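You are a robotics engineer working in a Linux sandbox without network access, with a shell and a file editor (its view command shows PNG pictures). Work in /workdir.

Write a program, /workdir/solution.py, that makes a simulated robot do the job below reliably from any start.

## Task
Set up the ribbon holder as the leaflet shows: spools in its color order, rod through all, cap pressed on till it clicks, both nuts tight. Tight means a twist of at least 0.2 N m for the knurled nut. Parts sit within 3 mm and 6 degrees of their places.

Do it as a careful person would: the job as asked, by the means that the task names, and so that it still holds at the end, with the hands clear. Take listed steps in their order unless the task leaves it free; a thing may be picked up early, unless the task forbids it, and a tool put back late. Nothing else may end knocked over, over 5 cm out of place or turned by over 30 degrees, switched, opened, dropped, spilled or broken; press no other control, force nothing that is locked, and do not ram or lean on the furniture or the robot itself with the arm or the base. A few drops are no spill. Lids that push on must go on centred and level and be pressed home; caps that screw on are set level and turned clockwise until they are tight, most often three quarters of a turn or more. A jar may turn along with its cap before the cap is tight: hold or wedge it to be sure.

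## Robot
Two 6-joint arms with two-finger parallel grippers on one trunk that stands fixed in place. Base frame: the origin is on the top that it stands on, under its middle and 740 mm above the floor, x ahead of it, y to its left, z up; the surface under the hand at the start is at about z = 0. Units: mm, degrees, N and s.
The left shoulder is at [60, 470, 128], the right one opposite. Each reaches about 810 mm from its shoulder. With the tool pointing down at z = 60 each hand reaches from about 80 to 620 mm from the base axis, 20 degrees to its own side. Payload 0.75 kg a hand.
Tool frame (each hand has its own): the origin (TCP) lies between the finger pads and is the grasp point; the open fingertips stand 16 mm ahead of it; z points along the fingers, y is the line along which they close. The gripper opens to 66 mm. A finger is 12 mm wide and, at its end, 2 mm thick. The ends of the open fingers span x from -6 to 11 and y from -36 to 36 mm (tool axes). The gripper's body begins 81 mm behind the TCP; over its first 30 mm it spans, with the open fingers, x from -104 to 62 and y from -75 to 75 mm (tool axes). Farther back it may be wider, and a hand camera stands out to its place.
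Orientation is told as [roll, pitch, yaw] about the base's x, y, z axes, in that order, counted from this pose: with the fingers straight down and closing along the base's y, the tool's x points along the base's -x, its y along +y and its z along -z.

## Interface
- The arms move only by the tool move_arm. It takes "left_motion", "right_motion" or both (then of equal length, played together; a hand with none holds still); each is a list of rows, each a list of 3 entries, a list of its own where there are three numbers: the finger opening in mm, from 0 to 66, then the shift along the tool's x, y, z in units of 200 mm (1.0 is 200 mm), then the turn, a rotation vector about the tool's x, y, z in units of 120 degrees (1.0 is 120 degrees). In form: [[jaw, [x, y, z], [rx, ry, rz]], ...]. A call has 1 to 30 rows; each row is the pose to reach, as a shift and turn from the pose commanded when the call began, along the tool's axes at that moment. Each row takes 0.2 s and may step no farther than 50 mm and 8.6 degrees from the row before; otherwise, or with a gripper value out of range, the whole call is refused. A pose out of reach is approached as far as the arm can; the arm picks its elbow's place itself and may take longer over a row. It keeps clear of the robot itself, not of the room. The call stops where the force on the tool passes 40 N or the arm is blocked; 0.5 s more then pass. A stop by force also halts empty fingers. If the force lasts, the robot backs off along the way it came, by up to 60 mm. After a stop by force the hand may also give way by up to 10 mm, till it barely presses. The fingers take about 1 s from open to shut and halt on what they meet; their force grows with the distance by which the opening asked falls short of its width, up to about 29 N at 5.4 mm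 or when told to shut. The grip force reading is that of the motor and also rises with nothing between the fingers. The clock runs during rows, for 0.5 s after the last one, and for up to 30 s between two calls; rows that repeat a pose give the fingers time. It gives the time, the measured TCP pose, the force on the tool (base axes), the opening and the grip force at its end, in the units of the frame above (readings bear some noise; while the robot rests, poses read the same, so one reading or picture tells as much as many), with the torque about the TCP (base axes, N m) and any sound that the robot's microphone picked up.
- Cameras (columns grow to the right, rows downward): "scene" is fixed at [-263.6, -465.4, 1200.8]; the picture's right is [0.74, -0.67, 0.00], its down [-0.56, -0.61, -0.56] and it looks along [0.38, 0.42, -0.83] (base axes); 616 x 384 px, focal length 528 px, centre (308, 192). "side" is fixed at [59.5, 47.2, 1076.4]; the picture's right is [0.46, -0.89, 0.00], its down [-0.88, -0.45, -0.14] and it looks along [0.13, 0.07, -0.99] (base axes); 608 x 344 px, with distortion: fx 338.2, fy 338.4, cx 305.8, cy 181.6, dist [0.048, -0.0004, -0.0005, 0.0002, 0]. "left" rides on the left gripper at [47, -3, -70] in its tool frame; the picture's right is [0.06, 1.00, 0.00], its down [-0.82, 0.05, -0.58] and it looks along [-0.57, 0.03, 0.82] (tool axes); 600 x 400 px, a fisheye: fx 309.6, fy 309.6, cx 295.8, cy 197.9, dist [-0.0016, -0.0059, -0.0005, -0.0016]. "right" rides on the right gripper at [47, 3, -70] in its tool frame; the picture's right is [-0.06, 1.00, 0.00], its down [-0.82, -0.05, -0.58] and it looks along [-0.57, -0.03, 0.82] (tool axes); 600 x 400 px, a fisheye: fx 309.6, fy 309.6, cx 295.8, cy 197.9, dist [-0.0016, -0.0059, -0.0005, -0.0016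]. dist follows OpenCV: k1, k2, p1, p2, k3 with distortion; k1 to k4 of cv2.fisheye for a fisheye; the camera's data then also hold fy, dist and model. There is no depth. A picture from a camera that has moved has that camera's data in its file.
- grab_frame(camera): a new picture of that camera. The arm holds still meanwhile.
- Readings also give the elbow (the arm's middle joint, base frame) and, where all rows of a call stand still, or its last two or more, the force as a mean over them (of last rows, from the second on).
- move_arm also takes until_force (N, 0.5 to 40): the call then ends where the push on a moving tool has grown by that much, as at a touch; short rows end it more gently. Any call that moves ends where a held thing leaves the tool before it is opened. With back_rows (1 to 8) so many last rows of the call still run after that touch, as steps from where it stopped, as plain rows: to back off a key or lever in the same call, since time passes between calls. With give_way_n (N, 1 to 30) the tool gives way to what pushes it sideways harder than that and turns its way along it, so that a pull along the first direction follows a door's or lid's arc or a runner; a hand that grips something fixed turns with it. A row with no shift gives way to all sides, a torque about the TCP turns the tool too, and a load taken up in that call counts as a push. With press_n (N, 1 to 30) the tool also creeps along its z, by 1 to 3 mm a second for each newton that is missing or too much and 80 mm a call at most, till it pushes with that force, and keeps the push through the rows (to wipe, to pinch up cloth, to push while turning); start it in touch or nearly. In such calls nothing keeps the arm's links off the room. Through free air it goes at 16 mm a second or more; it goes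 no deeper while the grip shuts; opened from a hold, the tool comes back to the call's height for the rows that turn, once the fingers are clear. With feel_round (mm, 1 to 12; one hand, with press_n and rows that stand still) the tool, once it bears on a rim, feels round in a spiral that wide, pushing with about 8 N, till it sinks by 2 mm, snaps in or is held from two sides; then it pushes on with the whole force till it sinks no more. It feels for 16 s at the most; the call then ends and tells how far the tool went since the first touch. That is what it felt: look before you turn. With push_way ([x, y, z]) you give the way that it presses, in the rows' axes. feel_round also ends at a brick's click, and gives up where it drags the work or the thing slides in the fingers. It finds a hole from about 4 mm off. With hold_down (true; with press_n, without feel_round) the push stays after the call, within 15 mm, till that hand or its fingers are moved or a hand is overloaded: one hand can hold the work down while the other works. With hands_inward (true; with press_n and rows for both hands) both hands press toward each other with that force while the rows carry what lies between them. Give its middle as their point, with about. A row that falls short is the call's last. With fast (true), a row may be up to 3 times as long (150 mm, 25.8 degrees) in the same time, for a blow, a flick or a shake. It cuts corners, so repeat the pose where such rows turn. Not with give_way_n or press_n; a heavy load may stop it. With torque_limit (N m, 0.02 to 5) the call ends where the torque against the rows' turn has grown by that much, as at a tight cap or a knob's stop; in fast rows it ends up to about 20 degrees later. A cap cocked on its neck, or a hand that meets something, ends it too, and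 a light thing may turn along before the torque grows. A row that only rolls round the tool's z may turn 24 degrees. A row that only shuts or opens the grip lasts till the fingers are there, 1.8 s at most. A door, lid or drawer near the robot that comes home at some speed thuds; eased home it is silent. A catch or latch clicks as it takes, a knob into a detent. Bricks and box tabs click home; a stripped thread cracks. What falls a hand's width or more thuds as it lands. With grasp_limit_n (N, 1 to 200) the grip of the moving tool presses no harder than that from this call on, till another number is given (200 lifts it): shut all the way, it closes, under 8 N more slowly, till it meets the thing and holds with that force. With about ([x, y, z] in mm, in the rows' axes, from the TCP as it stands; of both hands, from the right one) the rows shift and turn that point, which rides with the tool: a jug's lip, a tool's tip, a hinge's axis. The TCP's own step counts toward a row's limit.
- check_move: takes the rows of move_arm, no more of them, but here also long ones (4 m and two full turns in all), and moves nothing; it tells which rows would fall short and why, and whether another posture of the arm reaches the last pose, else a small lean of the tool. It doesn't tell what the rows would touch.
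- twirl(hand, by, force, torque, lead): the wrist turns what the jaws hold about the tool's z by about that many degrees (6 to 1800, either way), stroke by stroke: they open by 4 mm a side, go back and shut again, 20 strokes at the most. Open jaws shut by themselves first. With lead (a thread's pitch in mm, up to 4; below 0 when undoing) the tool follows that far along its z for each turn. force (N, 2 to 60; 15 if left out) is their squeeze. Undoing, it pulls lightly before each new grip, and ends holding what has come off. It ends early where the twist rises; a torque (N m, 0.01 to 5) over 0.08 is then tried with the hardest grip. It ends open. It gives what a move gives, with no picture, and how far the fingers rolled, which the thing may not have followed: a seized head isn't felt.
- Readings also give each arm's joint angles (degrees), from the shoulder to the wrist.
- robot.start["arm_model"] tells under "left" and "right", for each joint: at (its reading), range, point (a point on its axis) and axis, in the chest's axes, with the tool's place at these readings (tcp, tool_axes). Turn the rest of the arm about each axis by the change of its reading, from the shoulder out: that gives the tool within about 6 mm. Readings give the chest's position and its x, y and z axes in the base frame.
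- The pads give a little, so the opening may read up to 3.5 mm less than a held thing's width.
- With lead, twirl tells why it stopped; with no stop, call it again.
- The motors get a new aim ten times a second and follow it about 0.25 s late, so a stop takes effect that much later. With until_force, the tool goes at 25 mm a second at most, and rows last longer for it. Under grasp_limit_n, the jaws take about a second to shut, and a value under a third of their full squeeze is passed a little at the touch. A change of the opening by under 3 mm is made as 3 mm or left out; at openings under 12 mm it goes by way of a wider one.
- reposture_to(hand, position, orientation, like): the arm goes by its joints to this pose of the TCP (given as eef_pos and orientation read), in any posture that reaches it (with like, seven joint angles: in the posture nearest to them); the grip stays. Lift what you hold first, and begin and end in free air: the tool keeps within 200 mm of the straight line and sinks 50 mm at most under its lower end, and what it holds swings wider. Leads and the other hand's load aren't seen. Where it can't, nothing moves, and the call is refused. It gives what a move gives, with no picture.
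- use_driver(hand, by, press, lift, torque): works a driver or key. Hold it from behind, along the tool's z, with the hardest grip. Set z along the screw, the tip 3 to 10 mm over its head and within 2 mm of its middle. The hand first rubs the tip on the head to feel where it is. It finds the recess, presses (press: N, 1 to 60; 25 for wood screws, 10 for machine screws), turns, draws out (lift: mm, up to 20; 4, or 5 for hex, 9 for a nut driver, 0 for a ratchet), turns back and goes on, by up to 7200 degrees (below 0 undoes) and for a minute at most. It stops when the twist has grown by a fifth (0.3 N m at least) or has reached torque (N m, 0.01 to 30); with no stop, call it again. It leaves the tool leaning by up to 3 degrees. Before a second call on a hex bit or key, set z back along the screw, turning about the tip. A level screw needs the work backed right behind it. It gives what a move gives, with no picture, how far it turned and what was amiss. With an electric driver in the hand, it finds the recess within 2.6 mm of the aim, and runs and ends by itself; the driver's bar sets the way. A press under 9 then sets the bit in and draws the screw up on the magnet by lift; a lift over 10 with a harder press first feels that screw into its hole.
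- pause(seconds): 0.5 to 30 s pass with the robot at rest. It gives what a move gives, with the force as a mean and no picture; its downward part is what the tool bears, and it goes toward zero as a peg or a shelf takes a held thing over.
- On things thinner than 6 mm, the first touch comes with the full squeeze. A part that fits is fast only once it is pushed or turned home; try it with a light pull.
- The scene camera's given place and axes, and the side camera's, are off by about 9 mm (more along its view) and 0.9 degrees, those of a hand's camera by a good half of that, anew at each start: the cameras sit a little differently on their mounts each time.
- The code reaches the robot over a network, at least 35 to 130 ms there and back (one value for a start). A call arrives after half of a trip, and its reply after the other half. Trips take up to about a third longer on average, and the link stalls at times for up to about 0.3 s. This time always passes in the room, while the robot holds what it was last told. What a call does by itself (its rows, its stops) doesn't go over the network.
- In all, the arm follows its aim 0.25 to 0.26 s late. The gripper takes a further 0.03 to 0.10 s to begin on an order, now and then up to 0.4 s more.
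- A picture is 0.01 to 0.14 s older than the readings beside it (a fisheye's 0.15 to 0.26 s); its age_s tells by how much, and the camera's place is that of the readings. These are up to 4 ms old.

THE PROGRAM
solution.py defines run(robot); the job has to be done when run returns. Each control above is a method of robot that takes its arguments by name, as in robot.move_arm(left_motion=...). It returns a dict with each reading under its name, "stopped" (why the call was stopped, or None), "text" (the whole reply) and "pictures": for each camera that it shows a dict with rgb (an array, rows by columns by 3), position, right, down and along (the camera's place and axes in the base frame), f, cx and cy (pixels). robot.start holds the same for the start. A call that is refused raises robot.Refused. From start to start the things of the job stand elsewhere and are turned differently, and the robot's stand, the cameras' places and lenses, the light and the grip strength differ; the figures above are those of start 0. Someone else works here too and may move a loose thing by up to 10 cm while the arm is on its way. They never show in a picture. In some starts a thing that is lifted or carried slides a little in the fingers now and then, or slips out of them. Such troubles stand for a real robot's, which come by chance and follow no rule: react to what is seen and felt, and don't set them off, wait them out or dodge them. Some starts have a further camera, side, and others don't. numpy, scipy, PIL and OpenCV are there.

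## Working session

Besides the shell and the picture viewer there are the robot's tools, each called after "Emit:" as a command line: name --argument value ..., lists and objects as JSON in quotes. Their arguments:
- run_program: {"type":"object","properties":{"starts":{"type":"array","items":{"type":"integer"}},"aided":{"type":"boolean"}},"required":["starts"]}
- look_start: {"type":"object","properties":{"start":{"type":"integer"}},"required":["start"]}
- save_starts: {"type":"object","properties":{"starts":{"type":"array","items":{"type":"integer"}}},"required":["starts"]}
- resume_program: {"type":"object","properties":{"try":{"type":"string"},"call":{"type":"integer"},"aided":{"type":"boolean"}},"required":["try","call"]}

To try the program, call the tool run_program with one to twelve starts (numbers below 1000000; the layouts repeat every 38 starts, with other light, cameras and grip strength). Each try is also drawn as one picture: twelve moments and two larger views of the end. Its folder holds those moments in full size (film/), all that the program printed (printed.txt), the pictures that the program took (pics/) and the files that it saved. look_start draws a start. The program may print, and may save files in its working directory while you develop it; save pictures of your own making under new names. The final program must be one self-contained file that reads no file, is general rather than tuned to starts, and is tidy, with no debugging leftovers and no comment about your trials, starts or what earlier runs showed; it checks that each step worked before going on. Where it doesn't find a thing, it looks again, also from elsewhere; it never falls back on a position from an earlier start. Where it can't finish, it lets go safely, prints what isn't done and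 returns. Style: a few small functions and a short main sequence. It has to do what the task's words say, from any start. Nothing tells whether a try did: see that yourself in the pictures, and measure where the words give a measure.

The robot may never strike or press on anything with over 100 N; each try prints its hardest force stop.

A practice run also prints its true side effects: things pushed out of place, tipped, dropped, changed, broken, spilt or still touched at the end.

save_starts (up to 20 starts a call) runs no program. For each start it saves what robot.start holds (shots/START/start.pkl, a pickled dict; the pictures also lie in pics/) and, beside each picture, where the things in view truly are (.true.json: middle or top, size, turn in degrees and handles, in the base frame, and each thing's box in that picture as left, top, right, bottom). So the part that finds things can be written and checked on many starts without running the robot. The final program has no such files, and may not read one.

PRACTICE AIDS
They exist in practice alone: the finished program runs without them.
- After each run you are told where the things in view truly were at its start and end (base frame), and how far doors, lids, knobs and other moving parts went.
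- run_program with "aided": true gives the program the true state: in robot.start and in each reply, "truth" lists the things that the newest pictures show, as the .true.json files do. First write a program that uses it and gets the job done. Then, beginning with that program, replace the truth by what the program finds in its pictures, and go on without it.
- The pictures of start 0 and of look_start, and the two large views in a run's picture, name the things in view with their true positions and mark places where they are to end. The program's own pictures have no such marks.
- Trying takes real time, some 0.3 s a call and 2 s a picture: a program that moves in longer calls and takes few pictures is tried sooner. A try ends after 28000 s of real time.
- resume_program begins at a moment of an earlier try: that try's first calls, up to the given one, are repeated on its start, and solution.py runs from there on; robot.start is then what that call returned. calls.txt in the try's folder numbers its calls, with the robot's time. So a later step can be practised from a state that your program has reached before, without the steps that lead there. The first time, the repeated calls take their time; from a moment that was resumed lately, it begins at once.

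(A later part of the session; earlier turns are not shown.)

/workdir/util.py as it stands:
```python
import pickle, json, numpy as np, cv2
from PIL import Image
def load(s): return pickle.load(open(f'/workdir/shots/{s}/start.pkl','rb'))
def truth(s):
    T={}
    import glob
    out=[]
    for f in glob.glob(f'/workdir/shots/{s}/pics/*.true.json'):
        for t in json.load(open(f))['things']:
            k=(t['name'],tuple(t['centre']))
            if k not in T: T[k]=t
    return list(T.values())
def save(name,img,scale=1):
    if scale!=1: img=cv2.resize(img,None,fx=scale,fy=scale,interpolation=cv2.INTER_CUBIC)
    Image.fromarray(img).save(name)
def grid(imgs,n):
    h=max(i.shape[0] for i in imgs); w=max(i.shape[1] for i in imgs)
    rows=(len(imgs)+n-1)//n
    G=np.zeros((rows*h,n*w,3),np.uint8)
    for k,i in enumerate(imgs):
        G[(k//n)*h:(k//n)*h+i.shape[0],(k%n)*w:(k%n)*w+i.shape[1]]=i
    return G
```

View /workdir/v/d.png

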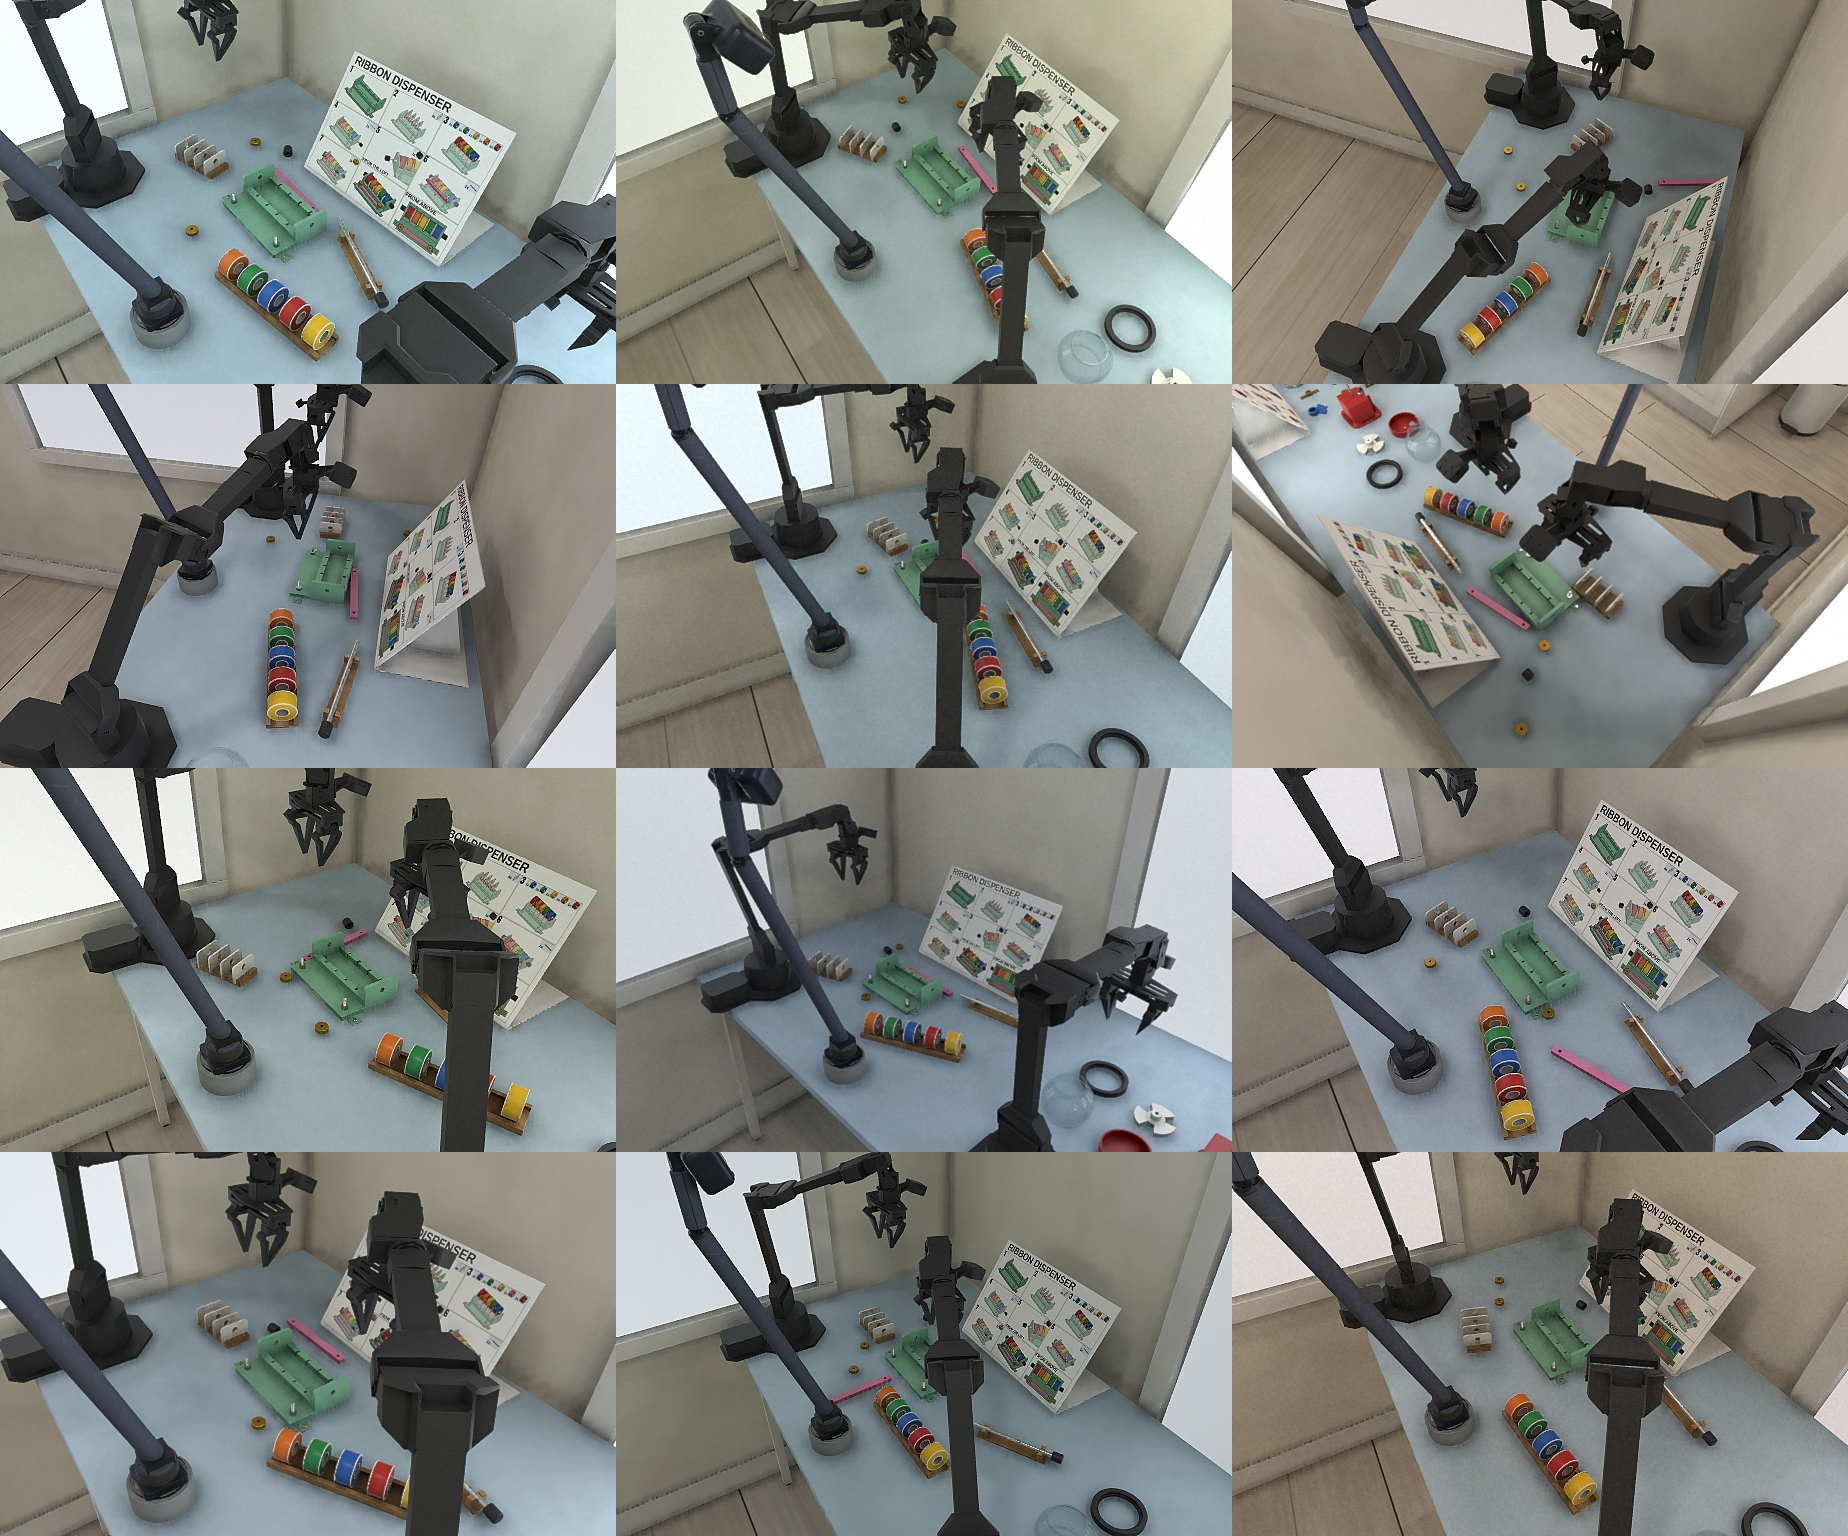

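View /workdir/v/e.png

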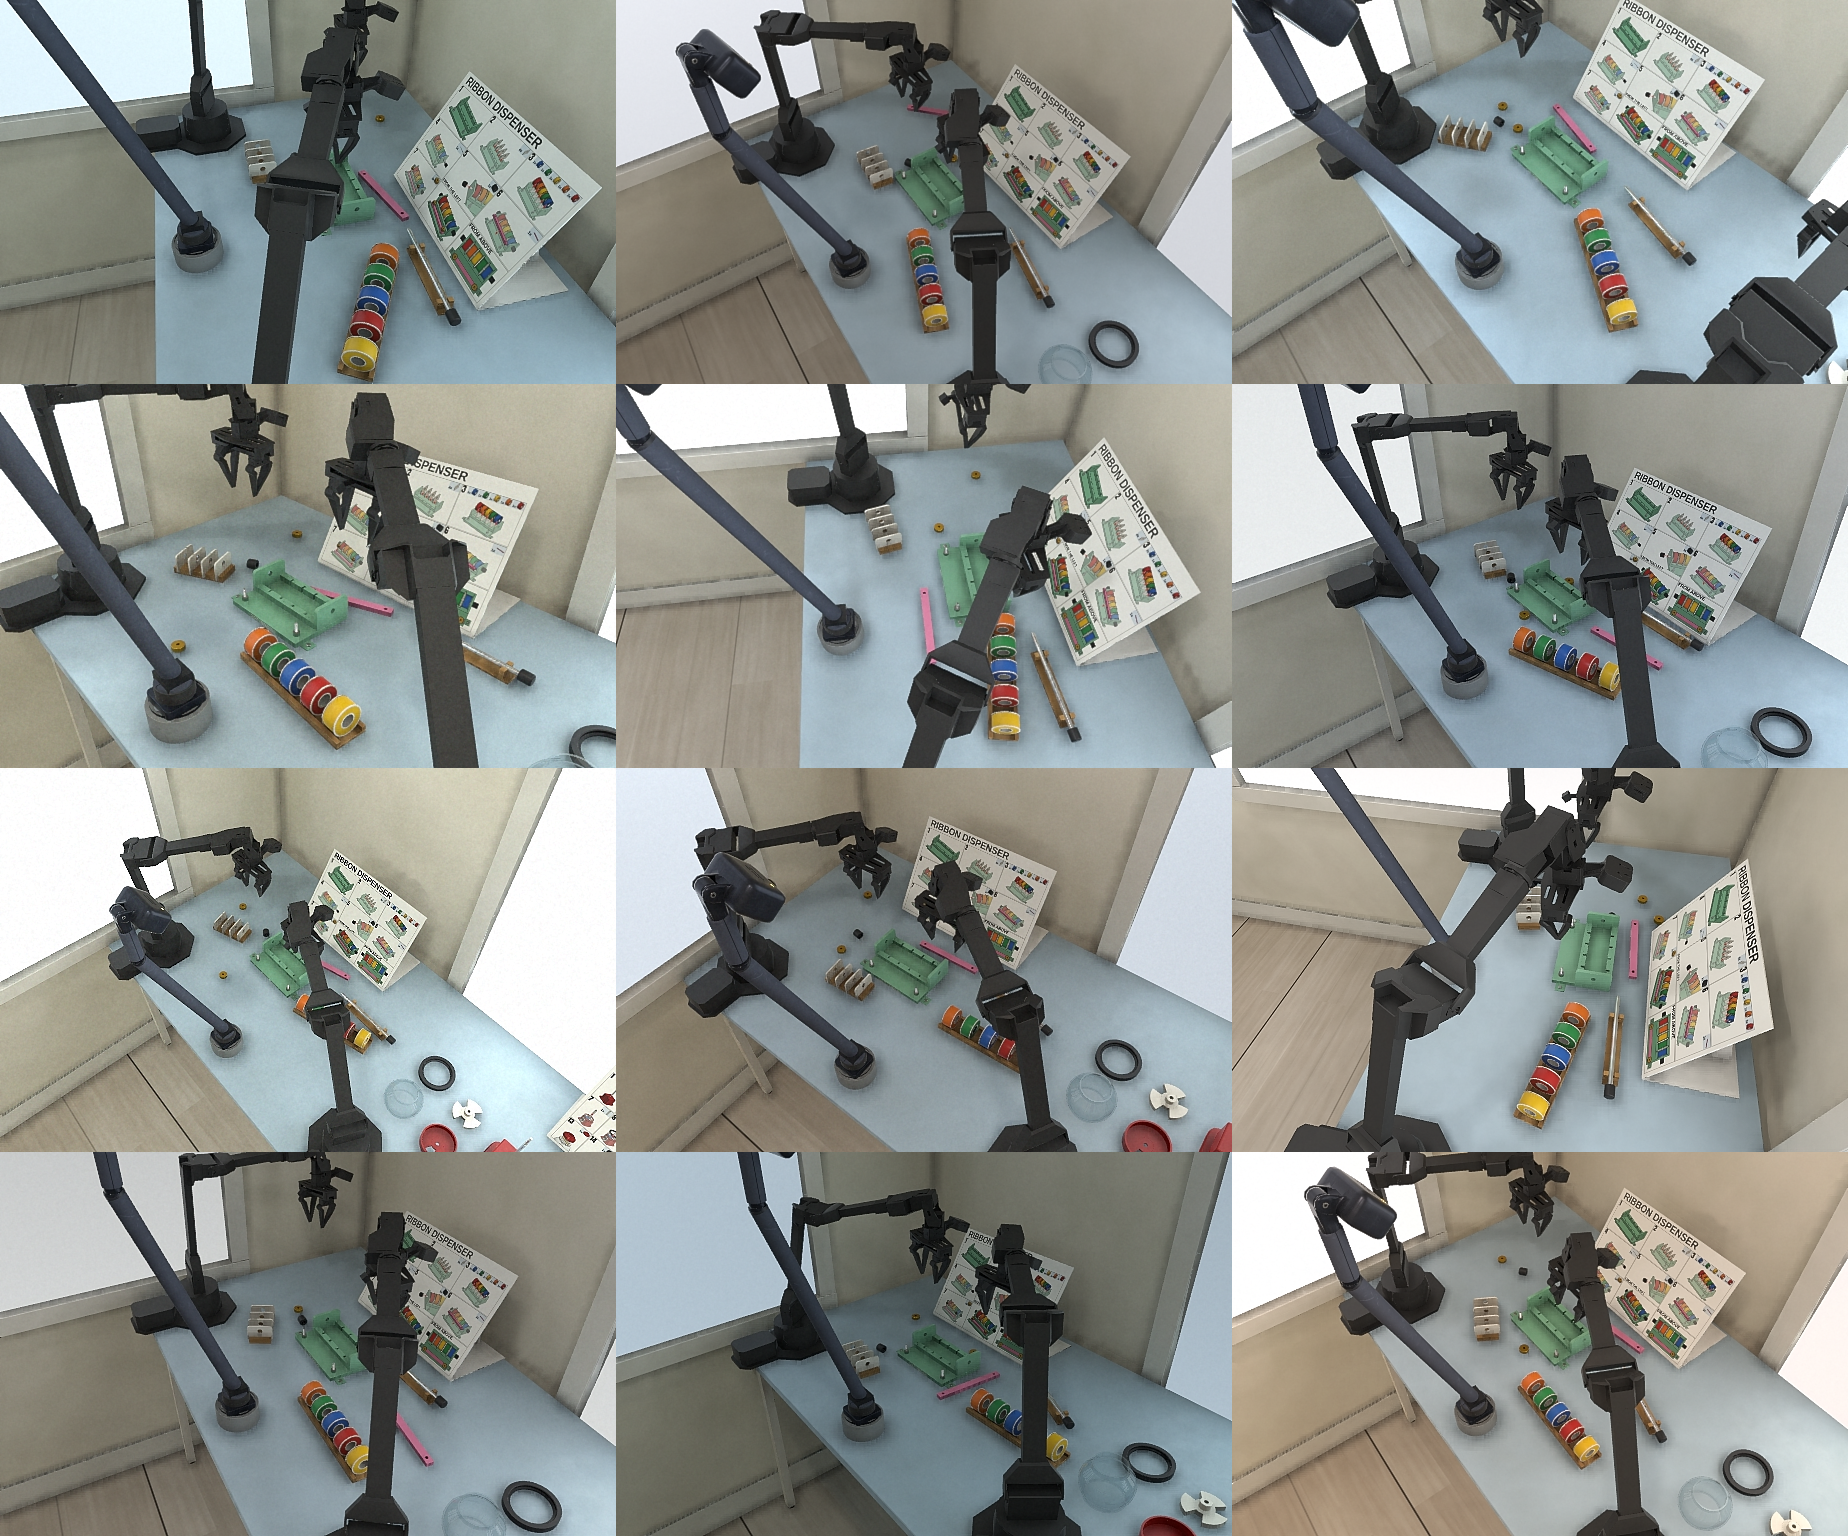

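```bash
cd /workdir; cat > solution.py <<'E'
import numpy as np, pickle, os, time
from scipy.spatial.transform import Rotation as Rot
R0=np.diag([-1.,1,-1])
def pose(p,rpy=(0,0,0)):
    T=np.eye(4); T[:3,:3]=Rot.from_euler('xyz',rpy,degrees=True).as_matrix()@R0; T[:3,3]=p; return T
LOG=[]
class Arm:
    def __init__(s,robot,name):
        s.r=robot; s.n=name; s.last=robot.start; s.cmd=s.read(); s.jaw=66
    def read(s): return pose(s.last[s.n+'_eef_pos'],s.last[s.n+'_orientation'])
    def go(s,T,jaw=None,step=30,ang=7,hold=0,**kw):
        if jaw is not None: s.jaw=jaw
        D=np.linalg.inv(s.cmd)@T; rv=Rot.from_matrix(D[:3,:3]).as_rotvec(degrees=True); d=D[:3,3]
        n=int(max(1,np.ceil(np.linalg.norm(d)/step),np.ceil(np.linalg.norm(rv)/ang)))
        rows=[[s.jaw,list(d*k/n/200),list(rv*k/n/120)] for k in list(range(1,n+1))+[n]*hold]
        t=time.time()
        s.last=s.r.move_arm(**{s.n+'_motion':rows},**kw); s.cmd=T
        E=np.linalg.inv(T)@s.read()
        print(s.n,'cmd',T[:3,3].round(1),'err',(s.read()[:3,3]-T[:3,3]).round(1),Rot.from_matrix(E[:3,:3]).as_rotvec(degrees=True).round(1),'F',s.last[s.n+'_force'],s.last['stopped'],list(s.last['pictures']),'t',s.last['clock'],round(time.time()-t,1))
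    def snap(s):
        t=time.time()
        r=s.r.grab_frame(camera=s.n); LOG.append((s.n,r)); print('snap',len(LOG)-1,round(time.time()-t,1),r.get('clock')); return r
def run(robot):
    print(os.getcwd(), os.listdir('.'))
    print(robot.start.get('truth'))
    L=Arm(robot,'left'); R=Arm(robot,'right')
    R.go(pose([280,-250,250]))
    print(R.last['text']); print(R.last.keys())
    r=robot.grab_frame(camera='scene'); LOG.append(('scene',r)); print(r['text'],r.keys())
    for p,o in [([300,130,200],(0,0,0)),([300,130,130],(0,0,0)),([330,130,100],(0,0,0)),([270,130,100],(0,0,0)),([300,130,130],(0,20,0)),([300,200,110],(0,0,0)),
                ([320,200,120],(0,0,-45)),([320,200,120],(0,0,-90)),([320,270,70],(0,0,-90)),([320,270,70],(0,-25,-90)),([320,130,120],(0,0,-90)),([250,200,100],(0,0,-45)),
                ([200,320,130],(0,0,0)),([200,320,100],(0,0,30)),([200,320,100],(0,0,-30)),([310,350,70],(0,0,0)),([310,370,60],(0,0,60)),([310,380,60],(0,0,90)),([303,461,60],(0,0,0)),([300,400,200],(0,0,0))]:
        L.go(pose(p,o),hold=1); L.snap()
    for j in (50,30,20,10,0):
        L.go(L.cmd,jaw=j); print(L.last['left_opening']); L.snap()
    for p,o in [([300,-50,150],(0,0,0)),([320,0,120],(0,0,45)),([320,30,120],(0,0,90)),([320,-10,90],(0,0,90)),([320,100,130],(0,0,90)),([355,-167,110],(0,0,0)),([355,-167,100],(0,0,90)),([355,-100,80],(0,0,110)),([170,-110,140],(0,0,20)),([170,-110,130],(0,0,90)),([400,-20,220],(0,-30,0))]:
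        R.go(pose(p,o),hold=1); R.snap()
    pickle.dump(LOG,open('log.pkl','wb'))
E
```

```text
(no output)
```

Emit:
run_program --starts '[0]' --aided true

```text
start 0: the program ran to its end; ended at 73 s after 74 calls; force stops 0; side effects: none; picture: runs/003_start0/film.png
truly, at the start (base frame, mm): spool divider middle [158.0, 368.0, 27.0], turned -61.0 degrees; spool divider middle [174.0, 338.0, 27.0], turned -61.0 degrees; spool divider middle [191.0, 308.0, 27.0], turned -61.0 degrees; spool divider middle [207.0, 279.0, 27.0], turned -61.0 degrees; small ribbon spool middle [168.0, -135.0, 33.0], turned -160.0 degrees; small ribbon spool middle [112.0, 20.0, 33.0], turned -160.0 degrees; small ribbon spool middle [187.0, -186.0, 33.0], turned -160.0 degrees; small ribbon spool middle [131.0, -31.0, 33.0], turned -160.0 degrees; small ribbon spool middle [149.0, -83.0, 33.0], turned -160.0 degrees; spool rod middle [355.0, -167.0, 22.0], turned -158.0 degrees; guide bar middle [436.0, 134.0, 6.0], turned -96.0 degrees; rod cap middle [309.0, 354.0, 11.0], turned -156.0 degrees; knurled nut middle [468.0, 377.0, 7.0], turned 56.0 degrees; knurled nut middle [303.0, 461.0, 7.0], turned 140.0 degrees; divider block middle [183.0, 323.0, 8.0], turned -61.0 degrees; spool cradle middle [148.0, -83.0, 7.0], turned -70.0 degrees
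truly, at the end (base frame, mm): spool divider middle [158.0, 368.0, 27.0], turned -61.0 degrees; spool divider middle [174.0, 338.0, 27.0], turned -61.0 degrees; spool divider middle [191.0, 308.0, 27.0], turned -61.0 degrees; spool divider middle [207.0, 279.0, 27.0], turned -61.0 degrees; small ribbon spool middle [168.0, -135.0, 33.0], turned -160.0 degrees; small ribbon spool middle [112.0, 20.0, 33.0], turned -160.0 degrees; small ribbon spool middle [187.0, -186.0, 33.0], turned -160.0 degrees; small ribbon spool middle [131.0, -31.0, 33.0], turned -160.0 degrees; small ribbon spool middle [149.0, -83.0, 33.0], turned -160.0 degrees; spool rod middle [355.0, -167.0, 22.0], turned -158.0 degrees; guide bar middle [436.0, 134.0, 6.0], turned -96.0 degrees; rod cap middle [309.0, 354.0, 11.0], turned -156.0 degrees; knurled nut middle [468.0, 377.0, 7.0], turned 56.0 degrees; knurled nut middle [303.0, 461.0, 7.0], turned 140.0 degrees; rod rest middle [356.0, -169.0, 12.0], turned -68.0 degrees; divider block middle [183.0, 323.0, 8.0], turned -61.0 degrees
 None [] t 31.1 0.9
snap 16 0.6 None
left cmd [310. 370.  60.] err [ 1.7 -2.2  3.5] [ 0.9 -0.1  0.6] F [0.8, 0.4, 2.0] None [] t 33.8 1.2
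snap 17 0.6 None
left cmd [310. 380.  60.] err [ 1.9 -1.   0.8] [0.3 0.  0.5] F [3.7, -1.8, 0.9] None [] t 35.6 0.8
snap 18 0.6 None
left cmd [303. 461.  60.] err [ 2.6 -1.6 -2. ] [ 0.6  0.4 -0. ] F [6.9, -0.6, -1.6] None [] t 39.0 1.4
snap 19 0.6 None
left cmd [300. 400. 200.] err [-2.9  1.5 -7.1] [ 0.   1.2 -0.1] F [0.4, 0.5, -5.0] None [] t 41.0 0.9
snap 20 0.6 None
left cmd [300. 400. 200.] err [-3.1  1.1 -6.1] [ 0.   1.  -0.1] F [1.1, 0.4, -4.2] None [] t 42.0 0.4
50.0
snap 21 0.5 None
left cmd [300. 400. 200.] err [-2.5  1.3 -4.9] [-0.1  0.9 -0.1] F [1.5, 0.6, -2.6] None [] t 43.0 0.4
30.0
snap 22 0.5 None
left cmd [300. 400. 200.] err [-2.8  1.2 -4.5] [ 0.   1.  -0.1] F [1.2, 0.4, -4.5] None [] t 44.0 0.4
20.0
snap 23 0.5 None
left cmd [300. 400. 200.] err [-3.1  0.5 -4.4] [-0.2  0.9  0. ] F [1.5, -0.2, -2.7] None [] t 45.0 0.4
10.0
snap 24 0.6 None
left cmd [300. 400. 200.] err [-2.8  0.9 -4.1] [-0.1  0.8 -0.1] F [0.6, -0.9, -3.1] None [] t 46.0 0.4
0.0
snap 25 0.5 None
right cmd [300. -50. 150.] err [-0.8 -4.4  3.9] [-0.2  0.1  0. ] F [-4.6, -9.4, -3.9] None [] t 48.4 1.0
snap 26 0.6 None
right cmd [320.   0. 120.] err [-0.1 -1.1  4.2] [-0.2 -0.5  0.5] F [-5.7, -13.8, -2.4] None [] t 50.6 0.9
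snap 27 0.6 None
right cmd [320.  30. 120.] err [ 2.4 -1.5  4.6] [ 0.3 -0.2  0.3] F [-7.5, -16.5, -4.1] None [] t 52.9 1.0
snap 28 0.6 None
right cmd [320. -10.  90.] err [ -1.2   1.4 -13.2] [-0.7  1.4 -0.1] F [7.0, 12.8, 0.4] None [] t 54.0 0.5
snap 29 0.5 None
right cmd [320. 100. 130.] err [  2.7 -54.8 -10.3] [ 0.6 -0.9  0. ] F [-1.3, -3.1, 0.7] None [] t 55.4 0.7
snap 30 0.6 None
right cmd [ 355. -167.  110.] err [ -4.1 -54.3 -25.8] [ 0.   0.8 -0.5] F [5.6, 4.7, -0.7] None [] t 58.9 1.6
snap 31 0.6 None
right cmd [ 355. -167.  100.] err [  0.3 -53.9 -17. ] [ 0.2 -0.7  0. ] F [3.5, 3.0, 2.3] None [] t 62.3 1.5
snap 32 0.6 None
right cmd [ 355. -100.   80.] err [ -1.3 -56.4 -17.6] [ 0.3 -0.7  0.2] F [-6.0, -6.5, -1.2] None [] t 63.7 0.6
snap 33 0.5 None
right cmd [ 170. -110.  140.] err [ -0.5 -55.5 -23.7] [-0.1 -0.1  0.1] F [3.4, 6.7, 0.1] None [] t 67.0 1.6
snap 34 0.6 None
right cmd [ 170. -110.  130.] err [ -0.9 -55.  -16.2] [ 0.3 -0.6 -0.1] F [1.0, 4.1, 2.7] None [] t 69.8 1.3
snap 35 0.6 None
right cmd [400. -20. 220.] err [ -5.7 -57.  -18.1] [-0.5 -0.1  0.1] F [-5.4, -7.7, -4.2] None [] t 73.4 1.5
snap 36 0.6 None
```

```bash
cd /workdir; ls runs/003_start0 runs/003_start0/pics | head -30; head -c 7000 runs/003_start0/printed.txt | cut -c1-400; head -8 runs/003_start0/calls.txt | cut -c1-250; sed -n 56,64p runs/003_start0/calls.txt | cut -c1-400
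```

```text
runs/003_start0:
calls.txt
film
film.png
log.pkl
pics
printed.txt
solution.py

runs/003_start0/pics:
000_left.json
000_left.png
000_right.json
000_right.png
000_scene.json
000_scene.png
000_side.json
000_side.png
002_scene.json
002_scene.png
004_left.json
004_left.png
006_left.json
006_left.png
008_left.json
008_left.png
011_left.json
011_left.png
013_left.json
013_left.png
/workdir/runs/003_start0 ['.link', 'solution.py', 'printed.txt', 'pics']
[{'name': 'spool divider', 'centre': [158.0, 368.0, 27.0], 'size': [4.0, 69.0, 44.0], 'yaw': -61.0, 'tilt': 0, 'foot_top_z': [5.0, 49.0]}, {'name': 'spool divider', 'centre': [174.0, 338.0, 27.0], 'size': [4.0, 69.0, 44.0], 'yaw': -61.0, 'tilt': 0, 'foot_top_z': [5.0, 49.0]}, {'name': 'spool divider', 'centre': [191.0, 308.0, 27.0], 'size': [4.0, 69.0, 44.0], 'yaw': -61.0, 'tilt': 0, 'foot_top_z':
right cmd [ 280. -250.  250.] err [-0.1  2.6 -1.5] [ 0.1  0.5 -0.1] F [5.5, 5.2, 5.4] None [] t 2.4 1.1
clock: 2.4
left_eef_pos: [326.7, 314.7, 236.5]
left_orientation: [0.2, 0.4, 0.0]
left_force: [0.9, -0.5, -0.2]
left_ft_torque: [0.05, -0.02, -0.01]
left_opening: 65.9
left_grip_force: 0.0
left_joint angles: [30.2, -9.3, 0.0, 98.8, 0.0, 91.0, 30.2]
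left_elbow: [68.9, 465.0, 434.0]
right_eef_pos: [279.9, -247.4, 248.5]
right_orientation: [-0.1, 0.5, 0.1]
right_force: [5.5, 5.2, 5.4]
right_ft_torque: [-0.17, 0.06, -0.06]
right_opening: 65.9
right_grip_force: 0.2
right_joint angles: [45.2, -8.5, 0.0, 95.7, 0.3, 93.3, 45.1]
right_elbow: [70.0, -460.0, 434.2]
right joints allow a turn about the tool's z of: [130.0, -220.0]
chest position: [-0.0, -0.1, 128.0]
chest axes: [[1.0, 0.0, 0.0], [0.0, 1.0, 0.0], [0.0, 0.0, 1.0]]
dict_keys(['stopped', 'text', 'clock', 'left_eef_pos', 'left_orientation', 'left_force', 'left_ft_torque', 'left_opening', 'left_grip_force', 'left_joint angles', 'left_elbow', 'right_eef_pos', 'right_orientation', 'right_force', 'right_ft_torque', 'right_opening', 'right_grip_force', 'right_joint angles', 'right_elbow', "right joints allow a turn about the tool's z of", 'chest position', 'chest a
taken dict_keys(['stopped', 'text', 'taken', 'truth', 'pictures'])
left cmd [300. 130. 200.] err [-1.5  3.9  0.3] [-0.1 -0.2  0.2] F [-5.0, 7.5, -4.2] None [] t 4.6 1.0
snap 1 0.7 None
left cmd [300. 130. 130.] err [ 2.  -1.1  8.9] [ 0.4 -0.6  0.2] F [1.4, -0.9, 3.9] None [] t 6.0 0.6
snap 2 0.5 None
left cmd [330. 130. 100.] err [-1.3  2.2  3.2] [-0.4 -0.   0.1] F [-5.2, 5.8, -0.5] None [] t 7.2 0.6
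snap 3 0.5 None
left cmd [270. 130. 100.] err [  1.2   0.7 -10.1] [-1.4  0.5  0.2] F [4.6, -8.7, 1.0] None [] t 8.3 0.6
snap 4 0.6 None
left cmd [300. 130. 130.] err [0.7 0.1 0.7] [-0.1 -0.7 -0.1] F [-7.8, 7.4, -2.9] None [] t 9.7 0.6
snap 5 0.6 None
left cmd [300. 200. 110.] err [ 1.6 -1.6 -7. ] [-0.9  0.9  0.3] F [5.7, -7.4, -0.3] None [] t 11.1 0.6
snap 6 0.5 None
left cmd [320. 200. 120.] err [-2.7  2.  -3.2] [-0.4  0.4 -0.1] F [-3.5, 3.5, -3.4] None [] t 13.3 0.9
snap 7 0.8 None
left cmd [320. 200. 120.] err [-1.1  1.3 -0.3] [-0.1  0.5 -0.4] F [-4.2, 4.2, -3.1] None [] t 15.5 0.9
snap 8 0.9 None
left cmd [320. 270.  70.] err [-1.  -0.7 -3.3] [ 0.8  1.  -0.2] F [6.4, -5.4, 0.0] None [] t 16.9 0.6
snap 9 0.7 None
left cmd [320. 270.  70.] err [ 0.9 -0.8 -3.7] [0.6 0.3 0.1] F [7.5, -3.5, -0.9] None [] t 18.7 0.8
snap 10 0.8 None
left cmd [320. 130. 120.] err [-0.1  4.  -1.4] [-0.4 -0.   0. ] F [-5.5, 7.6, -2.2] None [] t 20.6 0.9
snap 11 0.6 None
left cmd [250. 200. 100.] err [ 0.7 -0.1 -4.4] [-0.7  1.2  0. ] F [5.0, -7.6, 0.0] None [] t 22.8 1.0
snap 12 0.7 None
left cmd [200. 320. 130.] err [ 3.5 -1.8 -1. ] [-0.3 -0.2  0.3] F [5.0, -5.7, 1.1] None [] t 25.0 1.0
snap 13 0.6 None
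left cmd [200. 320. 100.] err [ 2.1 -1.3  5.5] [ 1.  -0.5  0. ] F [0.0, 1.3, 3.9] None [] t 26.8 0.8
snap 14 0.6 None
left cmd [200. 320. 100.] err [ 1.8 -1.4  3.3] [-0.  -0.9 -0.2] F [0.2, -0.6, 3.3] None [] t 29.4 1.1
snap 15 0.6 None
left cmd [310. 350.  70.] err [-4.1  1.9  0.1] [ 0.1 -0.2  0.5] F [-6.2, 2.6, 0.2] None [] t 31.1 0.9
snap 16 0.6 None
left cmd [310. 370.  60.] err [ 1.7 -2.2  3.5] [ 0.9 -0.1  0.6] F [0.8, 0.4, 2.0] None [] t 33.8 1.2
snap 17 0.6 None
left cmd [310. 380.  60.] err [ 1.9 -1.   0.8] [0.3 0.  0.5] F [3.7, -1.8, 0.9] None [] t 35.6 0.8
snap 18 0.6 None
left cmd [303. 461.  60.] err [ 2.6 -1.6 -2. ] [ 0.6  0.4 -0. ] F [6.9, -0.6, -1.6] None [] t 39.0 1.4
snap 19 0.6 None
left cmd [300. 400. 200.] err [-2.9  1.5 -7.1] [ 0.   1.2 -0.1] F [0.4, 0.5, -5.0] None [] t 41.0 0.9
snap 20 0.6 None
left cmd [300. 400. 200.] err [-3.1  1.1 -6.1] [ 0.   1.  -0.1] F [1.1, 0.4, -4.2] None [] t 42.0 0.4
50.0
snap 21 0.5 None
left cmd [300. 400. 200.] err [-2.5  1.3 -4.9] [-0.1  0.9 -0.1] F [1.5, 0.6, -2.6] None [] t 43.0 0.4
30.0
snap 22 0.5 None
left cmd [300. 400. 200.] err [-2.8  1.2 -4.5] [ 0.   1.  -0.1] F [1.2, 0.4, -4.5] None [] t 44.0 0.4
20.0
snap 23 0.5 None
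left cmd [300. 400. 200.] err [-3.1  0.5 -4.4] [-0.2  0.9  0. ] F [1.5, -0.2, -2.7] None [] t 45.0 0.4
10.0
snap 24 0.6 None
left cmd [300. 400. 200.] err [-2.8  0.9 -4.1] [-0.1  0.8 -0.1] F [0.6, -0.9, -3.1] None [] t 46.0 0.4
0.0
snap 25 0.5 None
right cmd [300. -50. 150.] err [-0.8 -4.4  3.9] [-0.2  0.1  0. ] F [-4.6, -9.4, -3.9] None [] t 48.4 1.0
snap 26 0.6 None
right cmd [320.   0. 120.] err [-0.1 -1.1  4.2] [-0.2 -0.5  0.5] F [-5.7, -13.8, -2.4] None [] t 50.6 0.9
snap 27 0.6 None
right cmd [320.  30. 120.] err [ 2.4 -1.5  4.6] [ 0.3 -0.2  0.3] F [-7.5, -16.5, -4.1] None [] t 52.9 1.0
snap 28 0.6 None
right 
1 2.4 s move_arm
2 2.4 s grab_frame
3 4.6 s move_arm
4 4.6 s grab_frame
5 6.0 s move_arm
6 6.0 s grab_frame
7 7.2 s move_arm
8 7.2 s grab_frame
56 50.6 s grab_frame
57 52.9 s move_arm
58 52.9 s grab_frame
59 54.0 s move_arm
60 54.1 s grab_frame
61 55.4 s move_arm
62 55.5 s grab_frame
63 58.9 s move_arm
64 58.9 s grab_frame
```

```bash
cd /workdir; python3 -c "
from util import *
L=pickle.load(open('runs/003_start0/log.pkl','rb'))
ims=[r['pictures'][n]['rgb'] for n,r in L]
save('v/a.png',grid(ims[1:13],3))
save('v/b.png',grid(ims[13:25],3))
save('v/c.png',grid(ims[25:37],3))
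"
```

```text
(no output)
```

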